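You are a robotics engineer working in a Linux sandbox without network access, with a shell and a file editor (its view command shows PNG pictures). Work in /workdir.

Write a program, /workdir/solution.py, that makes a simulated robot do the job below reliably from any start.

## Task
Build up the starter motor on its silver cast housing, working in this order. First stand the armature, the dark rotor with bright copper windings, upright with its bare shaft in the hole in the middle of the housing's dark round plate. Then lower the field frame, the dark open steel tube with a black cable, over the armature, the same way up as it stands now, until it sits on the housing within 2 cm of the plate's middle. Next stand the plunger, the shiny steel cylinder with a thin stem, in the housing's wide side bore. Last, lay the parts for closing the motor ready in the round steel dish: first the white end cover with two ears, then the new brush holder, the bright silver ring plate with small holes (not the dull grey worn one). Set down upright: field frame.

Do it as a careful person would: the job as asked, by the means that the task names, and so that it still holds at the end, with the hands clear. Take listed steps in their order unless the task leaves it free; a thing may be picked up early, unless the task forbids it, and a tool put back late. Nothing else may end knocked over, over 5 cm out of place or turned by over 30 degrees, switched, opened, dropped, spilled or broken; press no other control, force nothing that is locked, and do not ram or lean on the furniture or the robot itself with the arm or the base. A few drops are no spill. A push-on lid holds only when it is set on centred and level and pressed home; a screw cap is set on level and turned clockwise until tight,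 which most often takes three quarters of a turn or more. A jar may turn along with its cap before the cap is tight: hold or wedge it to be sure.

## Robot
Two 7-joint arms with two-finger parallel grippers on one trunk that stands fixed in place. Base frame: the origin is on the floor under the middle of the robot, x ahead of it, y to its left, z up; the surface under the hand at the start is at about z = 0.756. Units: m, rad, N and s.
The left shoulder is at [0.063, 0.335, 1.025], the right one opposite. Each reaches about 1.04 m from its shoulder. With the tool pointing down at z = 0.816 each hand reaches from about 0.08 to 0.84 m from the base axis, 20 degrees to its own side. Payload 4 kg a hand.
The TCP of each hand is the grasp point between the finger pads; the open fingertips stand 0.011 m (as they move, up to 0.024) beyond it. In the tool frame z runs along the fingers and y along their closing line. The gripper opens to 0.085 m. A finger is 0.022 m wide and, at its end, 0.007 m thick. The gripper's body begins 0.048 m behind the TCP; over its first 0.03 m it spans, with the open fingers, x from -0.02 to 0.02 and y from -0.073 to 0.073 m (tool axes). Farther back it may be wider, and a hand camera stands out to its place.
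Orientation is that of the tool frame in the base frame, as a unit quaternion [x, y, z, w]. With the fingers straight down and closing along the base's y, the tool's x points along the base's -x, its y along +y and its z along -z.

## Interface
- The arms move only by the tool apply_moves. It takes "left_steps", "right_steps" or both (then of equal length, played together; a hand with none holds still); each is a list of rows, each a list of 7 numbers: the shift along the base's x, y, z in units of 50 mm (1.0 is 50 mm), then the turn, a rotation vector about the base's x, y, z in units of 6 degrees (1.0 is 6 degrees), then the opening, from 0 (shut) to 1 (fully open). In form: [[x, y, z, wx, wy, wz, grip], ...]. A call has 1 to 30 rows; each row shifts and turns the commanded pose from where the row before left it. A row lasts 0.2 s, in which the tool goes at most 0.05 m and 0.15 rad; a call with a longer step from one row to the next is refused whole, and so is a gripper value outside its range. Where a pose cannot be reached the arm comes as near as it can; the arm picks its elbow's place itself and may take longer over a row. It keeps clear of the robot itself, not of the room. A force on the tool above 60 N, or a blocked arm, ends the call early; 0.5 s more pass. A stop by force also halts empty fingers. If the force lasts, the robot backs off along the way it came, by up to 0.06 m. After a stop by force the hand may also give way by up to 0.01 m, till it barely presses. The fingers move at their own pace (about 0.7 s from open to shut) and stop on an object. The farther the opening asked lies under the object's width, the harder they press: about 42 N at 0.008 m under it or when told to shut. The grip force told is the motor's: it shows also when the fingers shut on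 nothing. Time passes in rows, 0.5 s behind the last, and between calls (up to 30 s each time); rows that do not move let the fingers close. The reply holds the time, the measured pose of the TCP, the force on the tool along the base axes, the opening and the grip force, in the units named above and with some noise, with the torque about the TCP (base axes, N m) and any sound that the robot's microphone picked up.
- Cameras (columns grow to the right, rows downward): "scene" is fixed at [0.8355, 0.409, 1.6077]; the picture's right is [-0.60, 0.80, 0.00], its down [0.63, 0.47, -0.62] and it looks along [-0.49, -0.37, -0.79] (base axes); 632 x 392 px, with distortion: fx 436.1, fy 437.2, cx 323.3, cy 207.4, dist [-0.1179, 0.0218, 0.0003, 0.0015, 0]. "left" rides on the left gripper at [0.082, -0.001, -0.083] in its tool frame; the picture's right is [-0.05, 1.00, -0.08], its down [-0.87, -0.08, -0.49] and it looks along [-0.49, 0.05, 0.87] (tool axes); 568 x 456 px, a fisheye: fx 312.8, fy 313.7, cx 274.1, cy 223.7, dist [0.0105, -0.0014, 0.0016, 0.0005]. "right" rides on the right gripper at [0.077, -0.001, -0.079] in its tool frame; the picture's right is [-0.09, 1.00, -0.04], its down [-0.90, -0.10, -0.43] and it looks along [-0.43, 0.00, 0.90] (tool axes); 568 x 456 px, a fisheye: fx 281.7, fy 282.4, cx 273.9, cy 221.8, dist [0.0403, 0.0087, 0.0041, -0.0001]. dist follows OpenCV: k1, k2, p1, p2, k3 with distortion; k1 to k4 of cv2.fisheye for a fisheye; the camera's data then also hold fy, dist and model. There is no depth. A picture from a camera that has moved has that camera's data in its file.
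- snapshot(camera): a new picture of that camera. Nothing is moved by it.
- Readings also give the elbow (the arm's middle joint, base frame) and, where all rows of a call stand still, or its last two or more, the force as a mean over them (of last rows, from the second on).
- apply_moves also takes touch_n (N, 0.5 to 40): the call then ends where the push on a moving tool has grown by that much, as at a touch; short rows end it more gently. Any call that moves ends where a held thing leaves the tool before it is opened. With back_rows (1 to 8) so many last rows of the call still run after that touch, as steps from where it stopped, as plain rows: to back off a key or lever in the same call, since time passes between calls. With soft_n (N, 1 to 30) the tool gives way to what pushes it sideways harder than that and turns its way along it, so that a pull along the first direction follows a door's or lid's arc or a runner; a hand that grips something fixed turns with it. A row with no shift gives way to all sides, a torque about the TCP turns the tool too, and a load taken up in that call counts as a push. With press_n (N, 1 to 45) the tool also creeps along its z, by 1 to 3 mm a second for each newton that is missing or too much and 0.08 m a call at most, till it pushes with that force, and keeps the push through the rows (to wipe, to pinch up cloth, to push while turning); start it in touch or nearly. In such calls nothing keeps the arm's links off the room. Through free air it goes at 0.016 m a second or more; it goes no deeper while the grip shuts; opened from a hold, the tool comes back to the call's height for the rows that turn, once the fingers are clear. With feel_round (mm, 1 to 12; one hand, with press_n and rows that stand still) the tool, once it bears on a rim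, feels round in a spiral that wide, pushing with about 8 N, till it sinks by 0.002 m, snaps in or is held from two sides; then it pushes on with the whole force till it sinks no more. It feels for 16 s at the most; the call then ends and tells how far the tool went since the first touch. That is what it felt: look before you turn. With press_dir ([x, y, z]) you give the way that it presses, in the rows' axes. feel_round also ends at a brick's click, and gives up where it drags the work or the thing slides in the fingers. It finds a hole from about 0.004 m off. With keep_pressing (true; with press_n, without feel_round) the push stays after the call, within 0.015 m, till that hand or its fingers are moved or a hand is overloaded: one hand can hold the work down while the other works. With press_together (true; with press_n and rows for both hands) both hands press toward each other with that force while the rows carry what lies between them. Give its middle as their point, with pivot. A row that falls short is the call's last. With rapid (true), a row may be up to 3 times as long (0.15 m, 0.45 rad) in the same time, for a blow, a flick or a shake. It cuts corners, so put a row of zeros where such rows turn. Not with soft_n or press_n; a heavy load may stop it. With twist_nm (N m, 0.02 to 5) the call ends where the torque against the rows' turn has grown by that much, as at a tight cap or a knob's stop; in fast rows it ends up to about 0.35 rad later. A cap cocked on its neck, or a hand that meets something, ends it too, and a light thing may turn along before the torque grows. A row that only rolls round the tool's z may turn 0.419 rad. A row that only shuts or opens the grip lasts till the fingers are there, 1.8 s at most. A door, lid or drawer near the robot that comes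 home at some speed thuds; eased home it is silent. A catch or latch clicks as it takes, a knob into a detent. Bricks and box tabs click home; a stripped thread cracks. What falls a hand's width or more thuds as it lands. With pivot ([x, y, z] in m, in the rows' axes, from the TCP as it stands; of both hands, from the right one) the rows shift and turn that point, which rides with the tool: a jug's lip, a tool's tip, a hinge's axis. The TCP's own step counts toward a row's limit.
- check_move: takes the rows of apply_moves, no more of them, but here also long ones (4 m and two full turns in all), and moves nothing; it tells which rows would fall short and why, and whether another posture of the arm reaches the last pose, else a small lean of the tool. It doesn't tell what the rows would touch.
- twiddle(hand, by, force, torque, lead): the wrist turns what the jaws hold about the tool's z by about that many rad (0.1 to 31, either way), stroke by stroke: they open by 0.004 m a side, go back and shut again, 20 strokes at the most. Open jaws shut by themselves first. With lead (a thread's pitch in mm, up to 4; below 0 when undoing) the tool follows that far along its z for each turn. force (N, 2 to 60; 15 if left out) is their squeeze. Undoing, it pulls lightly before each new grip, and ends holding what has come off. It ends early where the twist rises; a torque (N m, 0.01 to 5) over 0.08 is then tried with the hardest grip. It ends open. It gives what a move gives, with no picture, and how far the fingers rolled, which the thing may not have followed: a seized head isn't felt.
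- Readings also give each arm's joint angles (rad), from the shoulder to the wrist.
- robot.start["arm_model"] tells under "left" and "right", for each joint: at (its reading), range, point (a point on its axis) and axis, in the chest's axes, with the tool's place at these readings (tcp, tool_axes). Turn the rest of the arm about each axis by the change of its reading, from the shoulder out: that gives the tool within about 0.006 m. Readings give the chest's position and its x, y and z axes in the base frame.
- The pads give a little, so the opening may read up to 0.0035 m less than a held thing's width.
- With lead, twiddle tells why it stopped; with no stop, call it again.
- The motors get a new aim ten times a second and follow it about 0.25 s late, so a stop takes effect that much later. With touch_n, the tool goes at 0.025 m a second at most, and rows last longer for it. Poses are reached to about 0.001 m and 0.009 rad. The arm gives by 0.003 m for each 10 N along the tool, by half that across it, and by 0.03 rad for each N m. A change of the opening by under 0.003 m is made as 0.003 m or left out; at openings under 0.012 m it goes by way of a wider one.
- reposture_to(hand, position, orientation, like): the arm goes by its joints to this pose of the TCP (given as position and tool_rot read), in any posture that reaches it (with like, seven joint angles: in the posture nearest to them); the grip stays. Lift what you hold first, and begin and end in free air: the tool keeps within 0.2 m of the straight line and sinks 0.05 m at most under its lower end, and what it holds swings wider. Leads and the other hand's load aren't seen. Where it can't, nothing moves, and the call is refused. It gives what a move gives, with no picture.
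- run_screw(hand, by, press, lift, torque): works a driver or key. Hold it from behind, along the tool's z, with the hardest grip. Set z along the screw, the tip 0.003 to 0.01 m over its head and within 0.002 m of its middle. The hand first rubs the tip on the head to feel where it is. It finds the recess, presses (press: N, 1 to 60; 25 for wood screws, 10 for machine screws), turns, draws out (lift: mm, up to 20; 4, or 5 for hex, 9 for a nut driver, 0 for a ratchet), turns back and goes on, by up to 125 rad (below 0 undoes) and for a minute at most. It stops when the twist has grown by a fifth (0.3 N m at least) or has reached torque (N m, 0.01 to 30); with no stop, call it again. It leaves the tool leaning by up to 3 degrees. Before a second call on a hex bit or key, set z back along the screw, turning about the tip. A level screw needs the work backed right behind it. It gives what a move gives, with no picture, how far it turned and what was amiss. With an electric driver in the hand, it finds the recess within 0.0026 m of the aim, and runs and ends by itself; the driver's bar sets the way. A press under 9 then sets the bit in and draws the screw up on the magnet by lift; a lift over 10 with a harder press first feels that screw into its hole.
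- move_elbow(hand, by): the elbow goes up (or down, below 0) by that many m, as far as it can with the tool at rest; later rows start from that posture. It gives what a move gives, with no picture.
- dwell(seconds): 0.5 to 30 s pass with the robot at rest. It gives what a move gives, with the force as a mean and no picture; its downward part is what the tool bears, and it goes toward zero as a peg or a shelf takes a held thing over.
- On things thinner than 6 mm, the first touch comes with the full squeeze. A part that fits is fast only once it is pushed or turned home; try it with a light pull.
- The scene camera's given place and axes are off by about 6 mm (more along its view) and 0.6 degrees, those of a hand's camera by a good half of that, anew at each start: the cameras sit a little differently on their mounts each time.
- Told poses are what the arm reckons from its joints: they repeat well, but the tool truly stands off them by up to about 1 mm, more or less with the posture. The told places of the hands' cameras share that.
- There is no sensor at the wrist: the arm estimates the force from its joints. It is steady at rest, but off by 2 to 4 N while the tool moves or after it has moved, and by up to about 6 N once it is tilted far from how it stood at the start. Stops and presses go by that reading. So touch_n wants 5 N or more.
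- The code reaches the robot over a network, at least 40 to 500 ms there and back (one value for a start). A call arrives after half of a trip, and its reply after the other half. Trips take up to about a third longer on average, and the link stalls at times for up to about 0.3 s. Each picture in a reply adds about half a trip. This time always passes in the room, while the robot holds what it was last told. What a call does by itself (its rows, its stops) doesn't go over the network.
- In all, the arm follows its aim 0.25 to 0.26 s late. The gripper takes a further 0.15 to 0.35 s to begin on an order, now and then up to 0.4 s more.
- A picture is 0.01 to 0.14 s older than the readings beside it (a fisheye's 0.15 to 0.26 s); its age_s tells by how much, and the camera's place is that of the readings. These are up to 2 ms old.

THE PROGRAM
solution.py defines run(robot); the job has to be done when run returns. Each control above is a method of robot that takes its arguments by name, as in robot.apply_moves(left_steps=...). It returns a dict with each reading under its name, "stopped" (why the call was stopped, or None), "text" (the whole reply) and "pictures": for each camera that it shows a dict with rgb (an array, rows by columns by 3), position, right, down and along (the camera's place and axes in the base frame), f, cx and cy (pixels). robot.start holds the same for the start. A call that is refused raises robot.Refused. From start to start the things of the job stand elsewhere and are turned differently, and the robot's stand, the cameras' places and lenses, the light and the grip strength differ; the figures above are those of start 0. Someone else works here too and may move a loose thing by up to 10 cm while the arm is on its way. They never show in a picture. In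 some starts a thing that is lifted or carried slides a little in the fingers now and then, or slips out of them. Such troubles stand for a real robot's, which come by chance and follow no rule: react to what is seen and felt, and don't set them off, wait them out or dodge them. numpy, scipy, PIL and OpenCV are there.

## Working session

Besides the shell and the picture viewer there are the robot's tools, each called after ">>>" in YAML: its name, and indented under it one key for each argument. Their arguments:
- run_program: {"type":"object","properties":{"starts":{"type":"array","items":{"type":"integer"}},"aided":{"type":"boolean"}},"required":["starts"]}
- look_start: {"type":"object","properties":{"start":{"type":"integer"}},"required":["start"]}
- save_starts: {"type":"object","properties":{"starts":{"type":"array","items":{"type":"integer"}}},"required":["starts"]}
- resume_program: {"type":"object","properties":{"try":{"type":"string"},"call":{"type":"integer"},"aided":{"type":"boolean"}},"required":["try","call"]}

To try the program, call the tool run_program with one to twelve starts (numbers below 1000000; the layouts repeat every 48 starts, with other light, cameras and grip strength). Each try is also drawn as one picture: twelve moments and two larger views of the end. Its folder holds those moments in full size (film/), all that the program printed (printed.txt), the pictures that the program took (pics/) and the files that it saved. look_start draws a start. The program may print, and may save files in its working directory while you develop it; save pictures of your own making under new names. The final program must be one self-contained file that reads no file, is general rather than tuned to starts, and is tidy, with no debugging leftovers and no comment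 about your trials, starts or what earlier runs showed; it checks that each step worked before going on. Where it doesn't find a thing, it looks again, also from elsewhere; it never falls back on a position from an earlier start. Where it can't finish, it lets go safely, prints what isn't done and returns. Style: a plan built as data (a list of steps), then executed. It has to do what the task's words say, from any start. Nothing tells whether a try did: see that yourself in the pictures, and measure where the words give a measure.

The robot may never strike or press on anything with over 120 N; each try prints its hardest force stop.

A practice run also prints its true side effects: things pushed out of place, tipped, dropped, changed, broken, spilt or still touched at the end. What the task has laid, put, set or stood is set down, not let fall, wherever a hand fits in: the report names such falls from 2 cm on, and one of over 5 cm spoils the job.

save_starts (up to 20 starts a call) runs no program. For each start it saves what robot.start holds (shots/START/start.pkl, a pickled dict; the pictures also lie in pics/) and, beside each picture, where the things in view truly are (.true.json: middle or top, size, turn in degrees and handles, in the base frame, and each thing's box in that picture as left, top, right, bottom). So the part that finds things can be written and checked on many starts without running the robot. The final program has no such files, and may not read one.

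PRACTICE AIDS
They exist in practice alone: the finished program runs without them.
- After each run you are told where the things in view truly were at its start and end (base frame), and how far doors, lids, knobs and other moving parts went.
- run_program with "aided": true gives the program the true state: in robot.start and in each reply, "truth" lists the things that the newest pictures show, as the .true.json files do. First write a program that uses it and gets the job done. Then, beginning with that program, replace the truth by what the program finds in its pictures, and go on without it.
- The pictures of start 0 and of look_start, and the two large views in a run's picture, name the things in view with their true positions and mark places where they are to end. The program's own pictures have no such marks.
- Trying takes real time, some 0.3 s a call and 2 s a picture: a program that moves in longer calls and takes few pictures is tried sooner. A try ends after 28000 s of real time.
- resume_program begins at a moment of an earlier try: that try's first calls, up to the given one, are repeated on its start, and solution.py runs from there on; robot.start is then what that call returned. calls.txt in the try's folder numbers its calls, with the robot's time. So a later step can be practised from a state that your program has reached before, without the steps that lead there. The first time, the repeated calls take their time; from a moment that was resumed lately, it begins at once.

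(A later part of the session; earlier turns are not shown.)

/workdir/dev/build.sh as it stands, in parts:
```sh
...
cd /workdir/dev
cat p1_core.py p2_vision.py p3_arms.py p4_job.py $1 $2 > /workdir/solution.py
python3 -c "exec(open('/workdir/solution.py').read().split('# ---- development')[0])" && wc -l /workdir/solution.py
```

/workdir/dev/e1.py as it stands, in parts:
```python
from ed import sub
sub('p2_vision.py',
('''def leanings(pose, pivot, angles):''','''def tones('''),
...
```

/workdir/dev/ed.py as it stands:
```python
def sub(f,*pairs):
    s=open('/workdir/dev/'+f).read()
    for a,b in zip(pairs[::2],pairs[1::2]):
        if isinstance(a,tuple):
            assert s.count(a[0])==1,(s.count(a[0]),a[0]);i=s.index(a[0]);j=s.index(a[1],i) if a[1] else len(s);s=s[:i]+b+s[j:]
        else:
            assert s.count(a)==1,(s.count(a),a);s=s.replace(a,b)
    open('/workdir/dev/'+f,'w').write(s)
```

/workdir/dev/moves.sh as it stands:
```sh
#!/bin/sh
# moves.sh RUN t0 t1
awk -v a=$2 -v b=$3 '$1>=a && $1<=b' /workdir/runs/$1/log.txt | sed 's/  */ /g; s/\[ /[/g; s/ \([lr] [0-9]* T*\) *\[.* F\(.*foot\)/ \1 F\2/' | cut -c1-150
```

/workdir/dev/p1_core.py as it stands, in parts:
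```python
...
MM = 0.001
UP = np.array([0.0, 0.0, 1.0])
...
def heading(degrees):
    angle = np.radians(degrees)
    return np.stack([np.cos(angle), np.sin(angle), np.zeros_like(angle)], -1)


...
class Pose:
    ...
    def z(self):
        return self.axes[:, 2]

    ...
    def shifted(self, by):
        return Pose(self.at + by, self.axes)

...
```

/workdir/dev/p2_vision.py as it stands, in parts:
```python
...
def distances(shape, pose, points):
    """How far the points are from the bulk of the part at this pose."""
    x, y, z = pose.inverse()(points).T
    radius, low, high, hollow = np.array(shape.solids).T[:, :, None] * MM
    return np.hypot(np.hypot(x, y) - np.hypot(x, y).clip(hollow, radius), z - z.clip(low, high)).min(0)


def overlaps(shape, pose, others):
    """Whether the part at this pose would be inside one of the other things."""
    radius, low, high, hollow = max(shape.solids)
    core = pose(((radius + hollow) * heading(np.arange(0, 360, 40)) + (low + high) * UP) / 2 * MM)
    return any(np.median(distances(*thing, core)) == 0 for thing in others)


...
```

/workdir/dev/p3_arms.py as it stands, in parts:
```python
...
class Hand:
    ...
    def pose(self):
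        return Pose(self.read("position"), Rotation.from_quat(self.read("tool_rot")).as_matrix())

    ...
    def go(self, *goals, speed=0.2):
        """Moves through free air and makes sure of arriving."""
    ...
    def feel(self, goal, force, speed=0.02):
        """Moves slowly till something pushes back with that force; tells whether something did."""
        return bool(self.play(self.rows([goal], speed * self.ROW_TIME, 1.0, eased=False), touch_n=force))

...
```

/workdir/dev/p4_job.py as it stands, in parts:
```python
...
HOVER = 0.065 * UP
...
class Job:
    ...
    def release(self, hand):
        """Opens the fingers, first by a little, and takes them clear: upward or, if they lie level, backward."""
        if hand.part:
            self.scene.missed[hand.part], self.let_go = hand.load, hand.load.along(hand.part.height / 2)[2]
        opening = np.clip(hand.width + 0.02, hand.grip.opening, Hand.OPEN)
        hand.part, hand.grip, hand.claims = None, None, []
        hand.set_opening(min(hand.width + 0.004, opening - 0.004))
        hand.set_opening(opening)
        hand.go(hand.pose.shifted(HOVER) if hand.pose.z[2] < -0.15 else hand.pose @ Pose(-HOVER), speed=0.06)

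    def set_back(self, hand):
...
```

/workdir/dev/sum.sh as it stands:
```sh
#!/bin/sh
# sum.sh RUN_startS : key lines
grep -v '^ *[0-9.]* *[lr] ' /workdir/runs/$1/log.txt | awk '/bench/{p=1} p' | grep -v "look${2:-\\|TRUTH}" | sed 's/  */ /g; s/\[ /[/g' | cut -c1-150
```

```bash
cd /workdir/dev; ./moves.sh 053_start288 240 300; ./sum.sh 053_start288 " " | sed -n '/STEP 1/,$p' | head -64
```

```text
 240.5 l 4 [539. 271.8 796.8] z[0.8 -15.6 -55.1] x105 F [-2.8 1.4 3.3] w85.3 e2/58 
 242.0 l 4 [539. 271.8 796.7] z[0.8 -15.6 -55.1] x105 F [-2.9 1.4 3.4] w85.3 e2/58 
 244.0 l 4 [535.6 271.6 797.1] z[0.2 -15.4 -55.2] x105 F [-6.2 3. 7.1] w77.2 e2/58 
 247.4 l 10 [539.7 271.6 825.5] z[1. -15.1 -55.3] x105 F [0.3 1.2 -17. ] w77.2 e2/60 
 259.9 l 50  F [1. 2.3 -15.1] w76.8 e28/54 foot [549.3 -90. 1042.6] z[0.3 -0.4 57.3] x15 
 264.6 r 16 [480.4 -189.8 1042.1] z[23.4 40.8 -32.8] x60 F [-1.2 2.7 2. ] w85.3 e2/68 
 264.6 look 7 left
 264.6 look 8 right
 264.6 confirm housing [0.84] [1.6 -1.6 0. ]
 264.6 TRUTH field frame seat [0.553, -0.092, 0.838] -84.0
 264.6 hold [-73.9 4.4 22.4] z[55.3 -0.2 -15. ] x-86 -> [-72.8 0.9 24.5] z[55.2 -0.2 -15.3] x-86 [0.66, 0.6, 0.51, 0.51, 0.49, 0.47]
 264.6 TRUTH field frame [0.562, -0.086, 1.112] 44.0 0 [1.044, 1.179]
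 268.9 l 7 T F [0.1 2.1 -14.7] w76.8 e30/51 foot [553. -94.4 1017.9] z[0. 0. 57.3] x15 
 270.2 l 3  F [-0.2 2.3 -16. ] w76.8 e30/51 foot [553.7 -93.9 1017.7] z[-0.1 0.2 57.3] x15 
 276.1 l 44 T F [0.1 1.2 -11.9] w76.8 e35/42 foot [553.9 -93.6 925.7] z[-0.1 0.2 57.3] x15 touch
 277.9 l 6  F [0.5 2.1 -15.9] w76.8 e34/43 foot [554. -93.2 931.9] z[0. 0. 57.3] x15 
 277.9 look 9 left
 277.9 look 10 right
 277.9 hold [-72.8 0.9 24.5] z[55.2 -0.2 -15.3] x-86 -> [-73.1 -1. 28.3] z[55. -0.2 -15.9] x-86 [0.66, 0.56, 0.54, 0.53, 0.52, 0.51]
 277.9 TRUTH field frame [0.562, -0.089, 1.001] 43.0 0 [0.933, 1.068]
 281.6 l 4  F [0.5 1.6 -15.9] w76.8 e34/43 foot [552.6 -93.6 930.7] z[-0.6 0.7 57.3] x15 
 287.4 l 22 T F [0.9 2.6 -16.3] w76.8 e37/34 foot [552.6 -93.2 845.8] z[-0.5 0.6 57.3] x15 
 290.8 l 19 T F [2.1 0.8 -12.3] w76.8 e37/32 foot [552.7 -93.7 835.7] z[-0.5 0.8 57.3] x15 touch
 294.0 l 4 [547.4 -87.2 911.7] z[28.7 -47.3 -15. ] x-60 F [-0.5 1. -0.6] w80.8 e37/32 
 295.6 l 4 [547.4 -87.2 911.7] z[28.7 -47.3 -15. ] x-60 F [-0.5 1.1 -0.6] w85.3 e37/32 
 298.1 l 9 [543.4 -87.8 965.7] z[27.7 -47.5 -16.1] x-53 F [-3.2 0.3 -17.8] w84.0 e35/39 
 299.5 l 4 [546.5 -87.7 975.6] z[28.5 -47.3 -15.2] x-61 F [-5.1 0.9 -19.6] w84.4 e35/40 
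 299.5 look 11 left
 299.5 look 12 right
 299.5 settle field frame [550.1 -100.3 841.4] z[4.5 6.4 56.8] x15 [0.49, 0.48, 0.48, 0.47, 0.47, 0.45] 0.5s
 299.5 TRUTH field frame [0.558, -0.088, 0.941] 42.0 6 [0.868, 1.014]
 299.5 ERROR field frame 0.98
 299.5 ERROR field frame 0.98
 299.5 fall -5
 299.5 STEP 1 plunger call 53
 299.5 STEP 1 plunger call 53
 322.3 GRIP plunger left 71 -55 0 [399.7 -205.7 784.2] z[32.6 4.5 -46.9] x-172 0.1s
 322.3 confirm plunger [0.59] [-2.3 1.4 0. ]
 322.3 TRUTH solenoid plunger [0.431, -0.201, 0.767] -83.0 90 [0.756, 0.778]
 353.7 TROUBLE the side bore is not where it was [499.4 10.4 867.3] [0.18]
 353.7 SEARCH housing
 372.4 settle grease tin [782.6 -368.9 756.1] z[-0. 0. 57.3] x0 [0.78, 0.78, 0.78, 0.78, 0.77, 0.77] 0.3s
 372.4 settle housing [559.5 -92. 756.1] z[-0. -0. 57.3] x-0 [0.7, 0.2, 0.17, 0.12] 0.2s
 372.4 TRUTH field frame seat [0.559, -0.093, 0.838] -87.0
 372.4 SEARCH side bore
 385.4 settle grease tin [781.8 -369.5 756.1] z[-0. 0. 57.3] x0 [0.84, 0.82, 0.82, 0.82, 0.82, 0.82] 0.3s
 385.4 settle side bore [510.9 11.8 756.1] z[-0. 0. 57.3] x0 [0.71, 0.26] 0.1s
 385.4 TRUTH drive housing [0.539, -0.047, 0.799] -87.0 0 [0.756, 0.842]
 398.8 confirm side bore [0.63] [-0.7 0.2 0. ]
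 398.8 TRUTH drive housing [0.539, -0.047, 0.799] -87.0 0 [0.756, 0.842]
 398.8 hold [-57.9 -0.3 61.2] z[46.9 0.4 -33. ] x-0 -> [-57.8 -1. 61.7] z[47. 0.4 -32.8] x-0 [0.78, 0.76, 0.71, 0.63, 0.62, 0.58]
 398.8 TRUTH solenoid plunger [0.513, 0.012, 0.918] -65.0 0 [0.867, 0.968]
 418.3 drift [0.2 0.5 -0.2]
 418.3 TRUTH solenoid plunger [0.51, 0.012, 0.825] -64.0 0 [0.774, 0.875]
 424.7 settle plunger [508.8 11.2 773.3] z[1.1 0.3 57.3] x-65 [0.74, 0.73, 0.59, 0.57, 0.54, 0.52] 0.4s
 424.7 TRUTH solenoid plunger [0.51, 0.012, 0.825] -64.0 0 [0.774, 0.875]
 424.7 ERROR plunger 0.26
 424.7 ERROR plunger 0.26
 424.7 fall 1
 424.7 STEP 2 end cover call 118
 444.4 GRIP end cover left 31 0 270 [597.1 350.1 803.6] z[-0. -0. -57.3] x3 0.5s
 444.4 confirm end cover [0.82] [0. 0. -0.]
 444.4 TRUTH end cover [0.598, 0.351, 0.775] 92.0 0 [0.756, 0.794]
 459.1 TROUBLE the end cover has slipped from the fingers [587.1 350.9 836.8] []
 465.0 SEARCH end cover
 481.9 settle grease tin False [0.0, 0.0, 0.0, 0.0, 0.0, 0.0] 0.0s
 481.9 settle end cover [578.4 319.4 756.1] z[-0. 0. 57.3] x123 [0.83, 0.81, 0.8, 0.8, 0.8, 0.8] 10.8s
 481.9 TRUTH end cover [0.579, 0.32, 0.775] 123.0 0 [0.756, 0.794]
 502.6 GRIP end cover left 31 0 180 [578.4 319.4 803.6] z[0. -0. -57.3] x-57 0.5s
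 502.6 confirm end cover [0.84] [-0.7 0.5 -0. ]
 502.6 TRUTH end cover [0.579, 0.32, 0.775] 123.0 0 [0.756, 0.794]
 520.8 TROUBLE the dish is not where it was [397.2 358.2 839.2] [0.35]
 520.8 SEARCH dish
 533.4 settle grease tin False [0.0, 0.0, 0.0, 0.0, 0.0, 0.0] 0.0s
 533.4 settle dish [402.5 343.3 756.1] z[0. -0. 57.3] x0 [0.74, 0.23, 0.23, 0.21] 0.1s
 533.4 TRUTH steel parts dish [0.401, 0.344, 0.777] -43.0 0 [0.756, 0.798]
 546.9 confirm dish [0.67] [-1.2 -1.4 0. ]
 546.9 TRUTH steel parts dish [0.401, 0.344, 0.777] -43.0 0 [0.756, 0.798]
 546.9 hold [0.3 0.3 47.1] z[0.1 0.1 -57.3] x-180 -> [-0.7 0.9 49.2] z[0.2 0.1 -57.3] x-180 [0.62, 0.62, 0.61, 0.5, 0.39, 0.39]
 546.9 TRUTH end cover [0.392, 0.361, 0.858] -170.0 0 [0.838, 0.877]
 562.0 settle end cover [390.9 359.7 767.9] z[1. 0.6 57.3] x-165 [0.8, 0.8, 0.79, 0.79, 0.79, 0.79] 1.8s
 562.0 TRUTH end cover [0.393, 0.361, 0.789] -170.0 0 [0.77, 0.808]
 562.0 ERROR end cover 0.19
 562.0 ERROR end cover 0.19
 562.0 fall 2
 562.0 STEP 3 brush holder call 184
 574.4 GRIP brush holder left 17 0 330 [388.5 119.8 775. ] z[-0. 0. -57.3] x-30 2.3s
 574.4 confirm brush holder [0.94] [-1.6 1.2 0. ]
 574.4 TRUTH brush holder [0.388, 0.121, 0.765] -43.0 0 [0.756, 0.775]
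 591.2 confirm dish [0.75] [-0.7 1.1 -0. ]
 591.2 TRUTH steel parts dish [0.401, 0.344, 0.777] -43.0 0 [0.756, 0.798]
 591.2 hold [-0.8 0.3 18.9] z[0.1 0.2 -57.3] x-30 -> [-0.3 0.2 17.7] z[-0.3 0.2 -57.3] x-30 [0.9, 0.52, 0.52, 0.46, 0.44, 0.43]
 591.2 TRUTH brush holder [0.416, 0.319, 0.87] -75.0 32 [0.838, 0.902]
 606.0 settle brush holder [411.7 325. 791.3] z[15.7 -27.9 47.5] x-25 [0.93, 0.92, 0.92, 0.92, 0.92, 0.92] 1.2s
 606.0 TRUTH brush holder [0.415, 0.321, 0.799] -76.0 34 [0.766, 0.832]
 606.0 ERROR brush holder 0.08
 606.0 ERROR brush holder 0.08
 606.0 fall 1
 611.7 END
```

```bash
cd /workdir/dev; grep -h "GRIP plunger" ../runs/0[3-5]*/log.txt | awk '{print $6}' | sort | uniq -c; cat > /tmp/e.py <<'EOF'
from ed import sub
sub('p2_vision.py', '''    core = pose(((radius + hollow) * heading(np.arange(0, 360, 40)) + (low + high) * UP) / 2 * MM)
    return any(np.median(distances(*thing, core)) == 0 for thing in others)
''', '''    ring = (radius + hollow) / 2 * heading(np.arange(0, 360, 40))
    cores = [pose((ring + (low + share * (high - low)) * UP) * MM) for share in (0.3, 0.5)]
    return any(np.median(distances(*thing, core)) == 0 for thing in others for core in cores)
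''')
sub('p4_job.py', '''"""Opens the fingers, first by a little, and takes them clear: upward or, if they lie level, backward."""''',
'''"""Opens the fingers, first by a little, and takes them clear: upward or, if they lie flat or catch, backward."""''',
'''        hand.go(hand.pose.shifted(HOVER) if hand.pose.z[2] < -0.15 else hand.pose @ Pose(-HOVER), speed=0.06)
''', '''        backward = hand.pose @ Pose(-HOVER)
        if backward.z[2] > -0.35 or hand.feel(hand.pose.shifted(HOVER), force=10, speed=0.025):
            hand.go(backward, speed=0.06)
''')
EOF
PYTHONPATH=. python3 /tmp/e.py; awk 'length>120' p[1-4]*.py;  ./sum.sh 052_start246 " " | sed '/STEP 1/q' | grep -v "grease\|field frame seat"
```

```text
     42 -55
      9 -65
        """Opens the fingers, first by a little, and takes them clear: upward or, if they lie flat or catch, backward."""
 72.7 bench 0.7674644799196193
 72.7 STEP 0 armature call 34
 111.1 GRIP armature right 184 0 345 [488.5 -391.8 964.4] z[-0. 0. -57.3] x-15 1.3s
 111.1 confirm armature [0.75] [0.5 -0.6 -0. ]
 111.1 TRUTH armature [0.488, -0.393, 0.872] 38.0 0 [0.766, 0.978]
 129.0 TROUBLE the armature has slipped from the fingers [489.6 -392.5 891. ] []
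 136.1 SEARCH armature
 153.0 settle armature [489.8 -392.6 767.5] z[-0. -0. 57.3] x0 [0.71, 0.35, 0.34, 0.33, 0.33, 0.33] 3.0s
 153.0 TRUTH armature [0.489, -0.393, 0.872] 37.0 0 [0.766, 0.978]
 168.7 GRIP armature right 184 0 30 [489.8 -392.6 964.4] z[0. 0. -57.3] x30 1.4s
 168.7 confirm armature [0.76] [0.7 0.1 0. ]
 168.7 TRUTH armature [0.489, -0.393, 0.872] 37.0 0 [0.766, 0.978]
 187.3 TROUBLE the armature has slipped from the fingers [514.4 -307.4 897.4] []
 194.1 SEARCH armature
 211.8 settle armature [618.8 -437. 796. ] z[28. 50. -0.] x-89 [0.67, 0.67, 0.5, 0.49, 0.44, 0.42] 2.9s
 211.8 TRUTH armature [0.67, -0.346, 0.795] -29.0 90 [0.763, 0.828]
 227.0 GRIP armature right 118 -75 345 [676.1 -332.3 800.8] z[5.2 -19.9 -53.5] x57 0.6s
 227.0 confirm armature [0.69] [-0.7 -0.8 0. ]
 227.0 TRUTH armature [0.67, -0.346, 0.795] -29.0 90 [0.763, 0.828]
 258.0 TROUBLE the housing is not where it was [564. -140.1 879.9] [0.22]
 258.0 SEARCH housing
 272.7 settle housing [569.6 -124.1 767.5] z[-0. 0. 57.3] x-0 [0.75, 0.26, 0.25, 0.24] 0.2s
 272.7 SEARCH side bore
 293.3 settle side bore [523.4 -19.7 767.5] z[0. -0. 57.3] x-0 [0.81, 0.21] 0.1s
 293.3 TRUTH drive housing [0.55, -0.081, 0.809] -89.0 0 [0.766, 0.852]
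 319.0 confirm housing [0.54] [-2.2 -1.5 -0. ]
 319.0 hold [-115. 0.9 36. ] z[55.5 -0.3 -14.4] x-47 -> [-116.1 -0. 38.1] z[55.3 -0.3 -15. ] x-46 [0.63, 0.62, 0.61, 0.59, 0.57, 0.55]
 319.0 TRUTH armature [0.568, -0.123, 0.986] 10.0 0 [0.88, 1.092]
 319.0 pilot [0. 0. 0.] [0.83] seat [567.4 -125.6 767.5]
 352.0 settle armature [566.6 -124.2 806.8] z[0.2 -0.6 57.3] x90 [0.66, 0.46, 0.45, 0.44, 0.44, 0.44] 0.6s
 352.0 TRUTH armature [0.569, -0.127, 0.912] 10.0 0 [0.806, 1.018]
 352.0 ERROR armature 0.15
 352.0 ERROR armature 0.15
 352.0 fall -2
 352.0 STEP 1 field frame call 147
```

```bash
cd /workdir/dev; ls; wc -l p*.py; cat p4_job.py
```

```text
build.sh
c6.pkl
clean_v1.py
common.py
d6.pkl
d7.pkl
e.py
e1.py
ed.py
ends.py
explore1.py
explore2.py
explore3.py
lib.py
lugs.pkl
lying.pkl
mock.py
moves.sh
old
p1_core.py
p2_vision.py
p3_arms.py
p4_job.py
p9_debug.py
pecks.sh
resume.sh
sheet.py
show.py
smoke.py
sum.sh
surveys.pkl
t1.py
t10.py
t11.py
t12.py
t13.py
t14.py
t15.py
t15a.py
t16.py
t17.py
t18.py
t19.py
t2.py
t20.py
t21.py
t22.py
t23.py
t24.py
t25.py
t26.py
t27.py
t28.py
t29.py
t3.py
t30.py
t31.py
t32.py
t33.py
t34.py
t35.py
t36.py
t37.py
t38.py
t39.py
t4.py
t5.py
t6.py
t7.py
t8.py
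t9.py
x_block.py
x_feel.py
x_piv.py
x_pl.py
x_pl2.py
x_q.py
x_resume.py
  257 p1_core.py
  358 p2_vision.py
  340 p3_arms.py
  574 p4_job.py
   73 p9_debug.py
 1602 total


# ---------------------------------------------------------------- the plan

ALL_ROUND = tuple(range(0, 360, 15))


@dataclass(frozen=True)
class Grip:
    """A way to take a part, in mm and degrees.

    The fingers cross the part's axis at height, where it is width across, and reach depth beyond it.
    They lean from its axis by pitch and may come from any of the sides round it; cost ranks the grips.
    With swing, a toppled part is raised by its end, and the pitch changes by that much as it swings upright.
    With aside, the fingers pinch the wall of a part that lies upside down, that far from its axis.
    """
    height: float
    width: float
    depth: float
    pitch: float = 0
    sides: tuple = ALL_ROUND
    cost: float = 0
    swing: float = 0
    aside: float = 0

    @property
    def opening(self):
        return min((self.width + (16 if self.swing else 28)) * MM, Hand.OPEN)

    def fits(self, width):
        return abs(width / MM - self.width) < 4

    def tool(self, side, share=1):
        """The tool's pose in the part's frame, after that share of the swing."""
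        crossing = Pose(self.height * MM * UP, attitude(side, self.pitch + share * self.swing))
        return crossing @ Pose(np.array([0, self.aside * MM, self.depth * MM - fingertip_reach(self.width * MM)]))

    def path(self, side, place, bench):
        """The tool's poses over the part at this place, on it and, with swing, on the arc that raises it."""
        hinge, rise, sink = np.cross(place.z, UP), angle_between(place.z, UP), place.at[2] - bench - 0.004
        arc = [Pose(place.at - share * sink * UP, turn(hinge, share * rise) @ place.axes)
               @ self.tool((1 - share) * side, share) for share in np.linspace(0, 1, 10 if self.swing else 1)]
        closing = arc[0].axes[:, 1]
        return [arc[0].shifted(HOVER - HOVER @ closing * closing), *arc]


@dataclass(frozen=True)
class Step:
    """One part to be brought to its seat, in mm and degrees.

    level, aside, tip: its foot's height above the bench, its distance from the seat's axis and its lean at rest
    spins, either_face: how it may be turned about its own axis there, and whether it may lie upside down
    stroke: from how far above that it is lowered
    proud: how far above its rest it may stop; else it feels round by spiral, or is lifted and shifted by nudge
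    slack, play: how far it may be off and lean once it is let go
    close_fit: whether the other hand has to watch
    pilot: the piece of it that has to find a hole first
    fork: the thing from which two prongs come that it has to be balanced between
    snag: the thing that may stand on its cable
    """
    words: str
    part: Shape
    seat: Shape
    grips: tuple
    level: float
    stroke: float
    proud: float
    nudge: float
    slack: float
    play: float
    aside: float = 0
    tip: float = 0
    spins: tuple = ALL_ROUND
    either_face: bool = False
    spiral: float = 0
    close_fit: bool = False
    pilot: Shape = None
    fork: Shape = None
    snag: Shape = None

    def postures(self):
        """The ways in which the part may be turned at its goal, as poses in that goal's frame."""
        faces = self.part.faces if self.either_face else self.part.faces[:1]
        return [face @ Pose(0 * UP, turn(UP, spin)) for face in faces for spin in self.spins]

    def goal(self, places, posture):
        seat = places[self.seat].at
        across = Pose(seat, turn(UP, bearing(places[self.fork].at - seat) if self.fork else -60))
        return across @ Pose(np.array([self.aside, 0, self.level]) * MM, turn([0, 1, 0], self.tip)) @ posture

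    def goal_near(self, places, pose):
        """The goal with the part turned as little as can be from this pose."""
        goal = max((self.goal(places, posture) for posture in self.postures()), key=lambda goal: goal.z @ pose.z)
        return Pose(goal.at, swing(pose.z, goal.z) @ pose.axes)

    def error(self, places):
        """How far the part is off its goal, as a multiple of what is allowed."""
        pose = places[self.part]
        goal = self.goal_near(places, pose)
        return max(length(pose.at - goal.at) / MM / self.slack, angle_between(pose.z, goal.z) / self.play)


PLAN = [
    Step("stand the armature in the hole of the housing's plate", ARMATURE, PLATE,
         grips=(Grip(184, 31.6, 10), Grip(185, 31.6, 7, -25, cost=2),
                Grip(118, 57, 14, -55, cost=3), Grip(118, 57, 14, -75, cost=3),
                *(Grip(height, 31.6, 8, pitch, tuple(range(-45, 46, 15)), cost, swing=-30 - pitch)
                  for height, pitch, cost in ((184, -65, 4), (184, -88, 4.5), (186, -110, 5.5)))),
         level=40, stroke=48, proud=4.5, nudge=0.6, slack=12, play=6, close_fit=True, pilot=SHAFT),
    Step("lower the field frame over the armature", FRAME, PLATE,
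         grips=(Grip(105, 77, 10, -48, (*range(-50, 51, 10), *range(160, 201, 10))),
                Grip(116, 77, 10, -33, (*range(-40, 41, 10), *range(140, 221, 10)), cost=1),
                Grip(76, 77, 12, -75, cost=6), Grip(76, 77, 12, -90, cost=7)),
         level=82, stroke=180, proud=3, nudge=1, slack=15, play=8, spiral=4, close_fit=True, snag=COVER),
    Step("stand the plunger in the side bore", PLUNGER, BORE,
         grips=tuple(Grip(71, 22.6, depth, way * pitch, (0, 180), cost=0.5 * (way > 0))
                     for depth, pitch in ((1.4, 45), (3, 55), (4.6, 65), (6.2, 75)) for way in (-1, 1)),
         level=18.5, stroke=68, proud=4, nudge=1, slack=8, play=8, spins=(0, 180), close_fit=True, fork=PLATE),
    Step("lay the end cover in the dish", COVER, DISH,
         grips=(Grip(31, 36, 6, 0, (0, 90, 180, 270)),
                Grip(33, 36, 2.5, -20, cost=1), Grip(33, 36, 1.5, -35, cost=1.5),
                *(Grip(0, 6, 14, pitch, (*range(-45, 46, 15), *range(135, 226, 15)), cost, aside=aside)
                  for pitch, cost in ((180, 0), (160, 2)) for aside in (-40, 40))),
         level=14, stroke=45, proud=6, nudge=3, slack=12, play=8, aside=-21,
         spins=(75, 90, 105, 255, 270, 285)),
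    Step("lay the new brush holder in the dish", HOLDER, DISH,
         grips=(Grip(17, 73.5, 13), Grip(17, 73.5, 9, -25, cost=2), Grip(7, 73.5, 7, 180, (0, 90, 180, 270))),
         level=36, stroke=45, proud=12, nudge=3, slack=18, play=28, aside=22, tip=32, either_face=True),
]

SURVEY = [(0.42, 0.20, 1.08, 140, 0), (0.58, 0.06, 1.06, 90, -25), (0.66, 0.15, 1.18, 10, -35),
          (0.50, 0.15, 1.06, 10, 0), (0.58, 0.42, 1.08, -10, -25), (0.50, 0.45, 1.09, -70, 5),
          (0.45, 0.30, 1.07, -130, 10)]
HOVER = 0.065 * UP
HEADROOM = 25  # mm, for a part that slides or swings in the fingers while it is carried
NUDGES = [size * heading(137.5 * count) for count, size in enumerate((0, 1, 1, 1, 1.5, 1.5, 2, 2))]
ATTEMPTS = 10


# ---------------------------------------------------------------- doing it

class Job:
    """Carries out the steps with both hands."""

    def __init__(self, robot):
        readings = dict(robot.start)
        self.hands = left, right = Hand(robot, "left", readings), Hand(robot, "right", readings)
        left.other, right.other = right, left
        self.scene = Scene(self.hands)
        self.let_go = 0.0  # the height at which the fingers last parted with something
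        self.tried = []  # tool poses at which the fingers have gone for a part before

    def travel(self, hand, goal, onward=(), least=0.005):
        """Takes the hand to goal, if a way is free and it can go onward from there; tells whether it did."""
        route = self.scene.route(hand, goal, least)
        if not route or not hand.reaches(*route, *onward):
            return False
        hand.go(*route, speed=0.1 if hand.part else 0.22)
        return True

    def withdraw(self, *hands):
        for hand in sorted(hands, key=lambda hand: -hand.pose.at[2]):
            if not hand.at_home:
                self.travel(hand, hand.home, least=-0.015)
                hand.unwind()

    # Looking

    def survey(self):
        """Looks the bench over with both hands, calibrates their cameras and finds the things."""
        scene, views = self.scene, []
        for hand in self.hands:
            self.withdraw(hand.other)
            for x, y, z, yaw, pitch in SURVEY:
                hand.go(Pose(np.array([x, hand.sign * y, z]), attitude(-hand.sign * yaw, pitch)), speed=0.24)
                views.append(hand.look())
        offsets, points = adjust_bundle(views)
        for view, offset in zip(views, offsets):
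            view.pose = view.told @ small_motion(offset)
        for hand in self.hands:
            hand.correction = small_motion(offsets[[view.side == hand.side for view in views]].mean(0))
        heights = points[np.abs(points[:, 2] - np.median(points[:, 2])) < 0.004, 2]
        scene.bench = np.median(heights)
        scene.pail = find_pail(views, scene.bench)
        chart = Chart(views, *WORK_AREA)
        for shape in SHAPES:
            scene.spot(shape, chart)
        levels = [fit(shape, pose, views, LEVEL, scene.others(shape))[0].at[2]
                  for shape, pose in scene.places.items() if pose.z[2] > 0.9]
        lift = np.median([scene.bench, *levels]) - scene.bench
        scene.bench += lift
        for shape, pose in scene.others():
            scene.note(shape, fit(shape, pose.shifted(lift * UP), views, on_bench(pose), scene.others(shape))[0])

    def watch(self, hand, target, ways, taken=()):
        """Brings the camera, if it can, to see target well: along one of the level ways, unlike the views taken."""
        options, patch = [], target + 0.02 * heading(np.arange(0, 360, 60))
        for yaw, pitch, distance in product(range(0, 360, 30), (-85, -70, -55, -40, 0, 20), (0.26, 0.32, 0.4, 0.5)):
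            pose = hand.aiming(target, attitude(yaw, pitch), distance)
            cost = self.scene.cost(hand, pose, Hand.OPEN)
            if cost < np.inf and pose.at[2] > self.scene.bench + 0.17 and self.scene.room(hand, pose) > 0.025:
                camera = pose @ hand.mount
                blocked = np.any([hidden(*thing, patch, camera.at) for thing in self.scene.places.items()], 0)
                askew = min(length(camera.z - unit(way - UP)) for way in ways)
                cost += sum(5 for view in taken if length(view.pose.at - camera.at) < 0.12)
                options.append((cost + 8 * distance + 4 * askew ** 2 + 4 * blocked.mean(), pose))
        hand.opening = Hand.OPEN
        for _, pose in sorted(options, key=lambda option: option[0])[:12]:
            if self.travel(hand, pose):
                return

    def search(self, shape, loose=()):
        """Looks for a missing thing: where it was last, then round about."""
        scene, free = self.scene, [hand for hand in self.hands if not hand.part]
        last = scene.missed[shape].along(shape.height / 2)[:2] if shape in scene.missed else np.mean(WORK_AREA, 0)
        patches = sorted(product((0.42, 0.68, 0.9), np.linspace(-0.54, 0.54, 5)), key=lambda at: length(at - last))
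        for middle in np.array([last, *patches[:8 if shape in scene.missed else None]]):
            hand, views = min(free, key=lambda hand: length(hand.shoulder[:2] - middle)), []
            self.withdraw(*(other for other in free if other is not hand))
            for way in heading(bearing(hand.shoulder[:2] - middle) + np.array([-90, 0, 90])):
                self.watch(hand, np.append(middle, scene.bench + 0.05), [0.6 * way], views)
                views.append(hand.look())
            if TIN in scene.places:  # a falling part may have pushed it
                scene.settle(TIN, views, [scene.places[TIN].shifted(0.01 * nudge) for nudge in NUDGES])
            chart = Chart(views, middle - 0.24, middle + 0.24)
            if scene.spot(shape, chart, loose):
                scene.spot_pushed(shape, chart)
                return
        raise Trouble(f"the {shape.name} is nowhere to be seen")

    def confirm(self, shape, views):
        """Makes sure that the thing is still where it was noted, and notes its place more exactly."""
        before = self.scene.places[shape]
        pose, share = fit(shape, before, views, on_bench(before), self.scene.others(shape))
        if share < (FAINT if on_bench(before) is LYING else LIKELY):
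            self.scene.forget(*(HOUSING if shape in HOUSING else [shape]))
            raise Trouble(f"the {shape.name} is not where it was")
        self.scene.note(shape, pose)

    def views_of(self, shape):
        """New views from the hands that are at work, brought in line with where this thing is noted."""
        views = [hand.look() for hand in self.hands if not hand.at_home]
        self.scene.anchor(views, shape)
        return views

    def measure_hold(self, hand, views):
        """Finds how the part sits in the fingers now: it may have slid or swung between them."""
        tool, part, found = hand.pose, hand.load, []
        closing = tool.axes[:, 1]
        swings = np.unique(np.clip(np.degrees(0.012 / hand.part.height) * np.arange(-6, 7), -30, 30))
        for creep in np.outer((0, 0.005, -0.005, 0.01, -0.01), np.cross(closing, UP)):
            for slide, angle in product((0, 0.006, 0.012, 0.018), swings):
                start = part.turned(turn(closing, angle), tool.at).shifted(creep - slide * UP)
                pose, share = fit(hand.part, start, views, PINCHED, self.scene.others(hand.part), tool.axes)
                found.append((share - 4 * length(pose.at - part.at), pose))
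            share, pose = max(found, key=lambda item: item[0])
            if share > SURE:
                break
        if share > LIKELY:
            hand.hold = tool.inverse() @ pose

    def seatings(self, step):
        """The poses that the part may have taken in its seat."""
        goal = step.goal_near(self.scene.places, self.scene.missed.get(step.part, Pose(0 * UP)))
        shifts = [] if step.close_fit else 0.007 * heading(np.arange(0, 360, 60))
        poses = leanings(goal, goal.along(step.part.height / 4), (7, 14))
        return [pose.shifted(shift) for pose in poses for shift in (0, *shifts)]

    # Choosing

    def placings(self, step, hand, hold, opening):
        """The postures in which the hand can bring the part, held so, to its seat; the best first."""
< truncated lines 358-369 >
...     overhang = cdist(later, goal.balls(step.part.lumps)[:, :2]).min(1)
                    cost += 12 * np.sum(np.maximum(1 - overhang / 0.13, 0) ** 2)
                options.append((cost, posture))
        return sorted(options, key=lambda option: option[0])

    def grips(self, step):
        """Hand, grip, side and posture at the seat, for all ways to do the step; the best first."""
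        scene, place, options = self.scene, self.scene.places[step.part], []
        toppled = on_bench(place) is LYING and place.at[2] < scene.bench + 1.3 * step.part.radius
        for hand, grip in product(self.hands, (grip for grip in step.grips if toppled or not grip.swing)):
            for side in grip.sides:
                hover, *path = grip.path(side, place, scene.bench)
                cost = max(scene.cost(hand, pose, grip.opening, (step.part,), step.part.weight) for pose in path)
                cost += sum(2 * pose.near(path[0], 0.025, angle) for pose in self.tried for angle in (12, 45))
                if cost < np.inf and hand.strain(hover).max() < 1:
                    hold = grip.tool(side).inverse()
                    placings = [(0, None)] if grip.aside else self.placings(step, hand, hold, grip.opening)
                    options += [(grip.cost + cost + more, hand, grip, side, posture) for more, posture in placings[:3]]
        return [option[1:] for option in sorted(options, key=lambda option: option[0])]

    # Handling

    def approach(self, step):
        """Brings a hand to above the part; gives the hand, its grip and the side that it comes from."""
        self.withdraw(*self.hands)
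        for hand, grip, side, posture in self.grips(step)[:30]:
            hover, *path = grip.path(side, self.scene.places[step.part], self.scene.bench)
            onward, hand.opening = [*path, path[-1].shifted(HOVER)], grip.opening
            if posture:
                put = step.goal(self.scene.places, posture) @ grip.tool(side)
                onward += [put.shifted(step.stroke * MM * UP), put]
            if self.travel(hand, hover, onward):
                return hand, grip, side
        raise Trouble(f"neither hand can take the {step.part.name} where it is")

    def take(self, step):
        hand, grip, side = self.approach(step)
        self.confirm(step.part, [hand.look()])
        hover, goal, *arc = grip.path(side, self.scene.places[step.part], self.scene.bench)
        hand.grip = grip
        self.tried.append(goal)
        self.scene.forget(step.part)
        hand.go(hover.shifted((goal.at - hover.at) / 4), speed=0.06)
        if hand.feel(goal, force=10):
            raise Trouble(f"the fingers met something on their way to the {step.part.name}")
        hand.go(goal, speed=0.02)
        hand.close_on(step.part)
        if arc:
            hand.go(*arc, speed=0.05)
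            self.scene.missed[step.part] = arc[-1] @ grip.tool(side).inverse()
        hand.hold = hand.pose.inverse() @ self.scene.missed[step.part]
        hand.go(hand.pose.shifted(0.03 * UP), speed=0.025)
        hand.part, hand.source = step.part, self.scene.missed.pop(step.part)
        if not hand.holds:
            raise Trouble(f"the {step.part.name} did not come along")
        return hand

    def centre(self, hand, goal, tolerance):
        """Brings the foot of the held part to goal, correcting what the arm misses by."""
        hand.go(goal @ hand.hold.inverse(), speed=0.04)
        for _ in range(5):
            miss = (goal.at - hand.load.at) * [1, 1, 0]
            if length(miss) < tolerance:
                break
            hand.go(hand.pose.shifted(miss), speed=0.02)

    def sight(self, step, hand):
        """Measures anew where the seat is and how the part is held over it."""
        views = [hand.look()] + ([hand.other.look()] if step.close_fit else [])
        self.confirm(step.seat, views)
        self.scene.anchor(views, step.seat)
        self.measure_hold(hand, views)
        if step.pilot:
            axes = turn(UP, bearing(hand.load.at - views[1].pose.at))
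            pose, share = fit(step.pilot, hand.load, views[1:], SIDEWAYS, self.scene.others(step.part), axes)
            if share > LIKELY:
                hand.hold = hand.pose.inverse() @ pose

    def line_up(self, step, hand, posture):
        """Brings the held part to straight above its goal, by sight; gives that goal.

        A part that keeps swinging back when it is righted is left as it hangs.
        """
        for righting in (True, True, False):
            self.sight(step, hand)
            goal, part = step.goal(self.scene.places, posture), hand.load
            over = Pose(goal.at + step.stroke * MM * UP, goal.axes if righting else part.axes)
            if hand.feel(over @ hand.hold.inverse(), force=12):  # it hangs lower in the fingers than it seemed
                hand.hold = hand.pose.inverse() @ hand.load.at_height(over.at[2] - 6 * MM)
            self.centre(hand, over, 0.5 * MM if step.close_fit else MM)
            if part.near(goal.at_height(part.at[2]), 0.005, 1.5 if step.close_fit else 4):
                break
        return goal

    def bring(self, step, hand):
        """Carries the held part to above its seat; gives the posture that it has there."""
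        for _, posture in self.placings(step, hand, hand.hold, hand.grip.opening):
            tool = step.goal(self.scene.places, posture) @ hand.hold.inverse()
            if self.travel(hand, tool.shifted((step.stroke + HEADROOM) * MM * UP), onward=[tool]):
                if not hand.grip.fits(hand.width):
                    break
                hand.claims = [tool, tool.shifted(HOVER)]
                return posture
        self.set_back(hand)
        raise Trouble(f"the {step.part.name} could not be brought to the {step.seat.name} as it was held")

    def lower(self, hand, level):
        """Lowers the held part till it rests; gives how far its foot is above level then."""
        for above, speed in ((6 * MM, 0.02), (-14 * MM, 0.006)):
            way = hand.load.at[2] - level - above
            if way > 0 and hand.feel(hand.pose.shifted(-way * UP), 6, speed):
                return hand.load.at[2] - level
        raise Trouble(f"the {hand.part.name} finds nothing to rest on")

    def leaning(self, hand, over):
        """The better way to lean the held part along the closing line, where it cannot swing; and its pose then."""
        ways = heading(bearing(hand.pose.axes[:, 1]) + np.array([0, 180]))
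        leans = [(way, over.turned(turn(np.cross(UP, way), 11), over.at).shifted(-2.5 * MM * way)) for way in ways]
        return min(leans, key=lambda lean: self.scene.cost(hand, lean[1] @ hand.hold.inverse(), hand.width))

    def lean_in(self, hand, over):
        """Finds the hole under a held shaft: leant, so that its low edge dips in and the hole's wall centres it."""
        way, leant = self.leaning(hand, over)
        self.centre(hand, leant, 0.5 * MM)
        hand.feel(hand.pose.shifted(-12 * MM * UP), 6, speed=0.006)
        hand.go(hand.pose.shifted(7 * MM * way), speed=0.006)
        hand.go(over.at_height(hand.load.at[2] - MM) @ hand.hold.inverse(), speed=0.03)

    def put(self, step, hand):
        posture = self.bring(step, hand)
        goal = step.goal(self.scene.places, posture)
        if step.pilot:
            hand.claims.append(self.leaning(hand, hand.load)[1] @ hand.hold.inverse())
        if step.close_fit:
            self.watch(hand.other, (hand.load.at + goal.at) / 2, np.outer((1, -1), hand.pose.axes[:, 1]))
        for tries, nudge in enumerate(NUDGES):
            outside = hand.load.at[2] > goal.at[2] + 0.85 * step.stroke * MM
            if outside:
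                goal = self.line_up(step, hand, posture)
            else:
                self.measure_hold(hand, self.views_of(step.seat))
            axes = hand.load.axes if outside or tries % 3 else goal.axes
            aim = Pose(goal.at + step.nudge * MM * nudge, axes).at_height(hand.load.at[2])
            if outside and step.pilot:
                self.lean_in(hand, aim)
            elif tries:
                self.centre(hand, aim, 0.5 * MM)
            enough = step.proud * (1 if tries < 5 else 2.5) * MM
            if enough < self.lower(hand, goal.at[2]) < 0.01 and step.spiral:
                hand.spiral(step.spiral)
            if hand.load.at[2] < goal.at[2] + enough:
                return
            hand.go(hand.pose.shifted(8 * MM * UP), speed=0.02)
        raise Trouble(f"the {step.part.name} does not go down into its seat")

    def balance(self, step, hand):
        """Sets the part down anew till it stays up between eased fingers, each time more to where it sank."""
        squeeze, across = hand.opening, hand.pose.axes[:, 1]
        goal = step.goal_near(self.scene.places, hand.load)
        for _ in range(10):
            self.centre(hand, goal.shifted(6 * MM * UP), 0.4 * MM)
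            self.lower(hand, goal.at[2])
            before = hand.look()
            hand.set_opening(hand.width + 7 * MM, rows=9)
            sag = before.drift(hand.look(), hand.load.along(0.8 * step.part.height), step.part.radius) @ across
            if abs(sag) < 2.2 * MM:
                return
            hand.set_opening(squeeze)
            goal = goal.shifted(((hand.load.at - goal.at) @ across / 2 + 0.7 * MM * np.sign(sag)) * across)

    def release(self, hand):
        """Opens the fingers, first by a little, and takes them clear: upward or, if they lie flat or catch, backward."""
        if hand.part:
            self.scene.missed[hand.part], self.let_go = hand.load, hand.load.along(hand.part.height / 2)[2]
        opening = np.clip(hand.width + 0.02, hand.grip.opening, Hand.OPEN)
        hand.part, hand.grip, hand.claims = None, None, []
        hand.set_opening(min(hand.width + 0.004, opening - 0.004))
        hand.set_opening(opening)
        backward = hand.pose @ Pose(-HOVER)
        if backward.z[2] > -0.35 or hand.feel(hand.pose.shifted(HOVER), force=10, speed=0.025):
            hand.go(backward, speed=0.06)

    def set_back(self, hand):
        """Sets the held part down where it came from."""
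        self.withdraw(hand.other)
        self.travel(hand, (hand.source @ hand.hold.inverse()).shifted(HOVER), least=-0.015)
        self.lower(hand, hand.source.at[2])
        self.release(hand)

    def turn_over(self, step, giver):
        """Passes a part that lay upside down to the other hand, which sets it on a free spot the right way up."""
        scene, taker, grip = self.scene, giver.other, step.grips[0]
        offer = Pose(np.array([0.48, 0.0, scene.bench + 0.38]), attitude(-90 * giver.sign, -90))
        tool = max(map(grip.tool, ALL_ROUND), key=lambda tool: (offer @ giver.hold @ tool).axes[2, 0])
        taker.opening = grip.opening
        if not (self.travel(giver, offer) and self.travel(taker, giver.load @ tool @ Pose(-HOVER))):
            self.set_back(giver)
            raise Trouble(f"the hands cannot meet to turn the {step.part.name} over")
        self.measure_hold(giver, [hand.look() for hand in self.hands])
        taker.grip = grip
        taker.feel(giver.load @ tool, force=8)
        taker.close_on(step.part)
        taker.part, taker.hold, giver.part = step.part, taker.pose.inverse() @ giver.load, None
        taker.source = Pose(scene.free_spot(taker), attitude(0) @ taker.hold.axes)
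        self.release(giver)
        self.set_back(taker)

    def unsnag(self, step):
        """Sets the snag a little aside if it stands on the part's cable, which would carry it off."""
        cable = self.scene.places[step.part].balls(step.part.lumps)[:, :3]
        away = min((self.scene.places[step.snag].at - cable) * [1, 1, 0], key=length)
        if length(away) < step.snag.radius + 0.008:
            hand = self.take(next(other for other in PLAN if other.part is step.snag))
            hand.source = hand.source.shifted((step.snag.radius + 0.02) * unit(away) - away)
            self.set_back(hand)
            self.search(step.snag)

    def find(self, step):
        """Finds whatever has gone missing."""
        held = [hand.part for hand in self.hands]
        for shape in (*HOUSING, *self.scene.missed, step.seat):
            if shape is not step.part and shape not in self.scene.places:
                self.search(shape)
        if step.part not in (*self.scene.places, *held):
            self.search(step.part, self.seatings(step))

    def attempt(self, step):
        self.withdraw(*(hand for hand in self.hands if not hand.part))
        if step.snag and step.part in self.scene.places:
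            self.unsnag(step)
        hand = next((hand for hand in self.hands if hand.part), None) or self.take(step)
        if hand.grip.aside:
            self.turn_over(step, hand)
            return
        self.put(step, hand)
        if step.fork:
            self.balance(step, hand)
        self.release(hand)
        self.scene.settle(step.part, self.views_of(step.seat), loose=self.seatings(step), least=LIKELY)

    def in_seat(self, step, lenient):
        """Whether the part is in its seat, neatly unless lenient, and has not fallen there."""
        if step.part not in self.scene.places:
            return False
        fall = self.let_go - self.scene.places[step.part].along(step.part.height / 2)[2]
        return step.error(self.scene.places) < (3 if lenient else 1) and fall < 0.02

    def carry_out(self, step):
        """Works at the step till the part is seen to be in its seat."""
        settings = 0
        for count in range(ATTEMPTS + 1):
            try:
                self.find(step)
                if self.in_seat(step, lenient=settings >= 4 or count == ATTEMPTS):
                    self.scene.seats[step.part] = step.seat
                    return
                if count < ATTEMPTS:
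                    self.attempt(step)
                    settings += 1
            except Trouble as trouble:
                print(f"{step.words}: {trouble}")
                for hand in self.hands:
                    if hand.grip and not hand.holds:
                        self.release(hand)
                    elif hand.part and hand.part is not step.part:
                        self.set_back(hand)
        raise Trouble(f"it did not work in {ATTEMPTS} attempts")

    def clear(self):
        """Sets down what is still held and takes the hands away."""
        for hand in self.hands:
            if hand.part:
                self.set_back(hand)
        self.withdraw(*self.hands)


def run(robot):
    job, open_steps = Job(robot), list(PLAN)
    try:
        job.survey()
        while open_steps:
            job.carry_out(open_steps[0])
            print("done:", open_steps.pop(0).words)
    except Trouble as trouble:
        print("giving up:", trouble)
    try:
        job.clear()
    except Trouble as trouble:
        print("the hands are not clear:", trouble)
    for step in open_steps:
        print("not done:", step.words)
```

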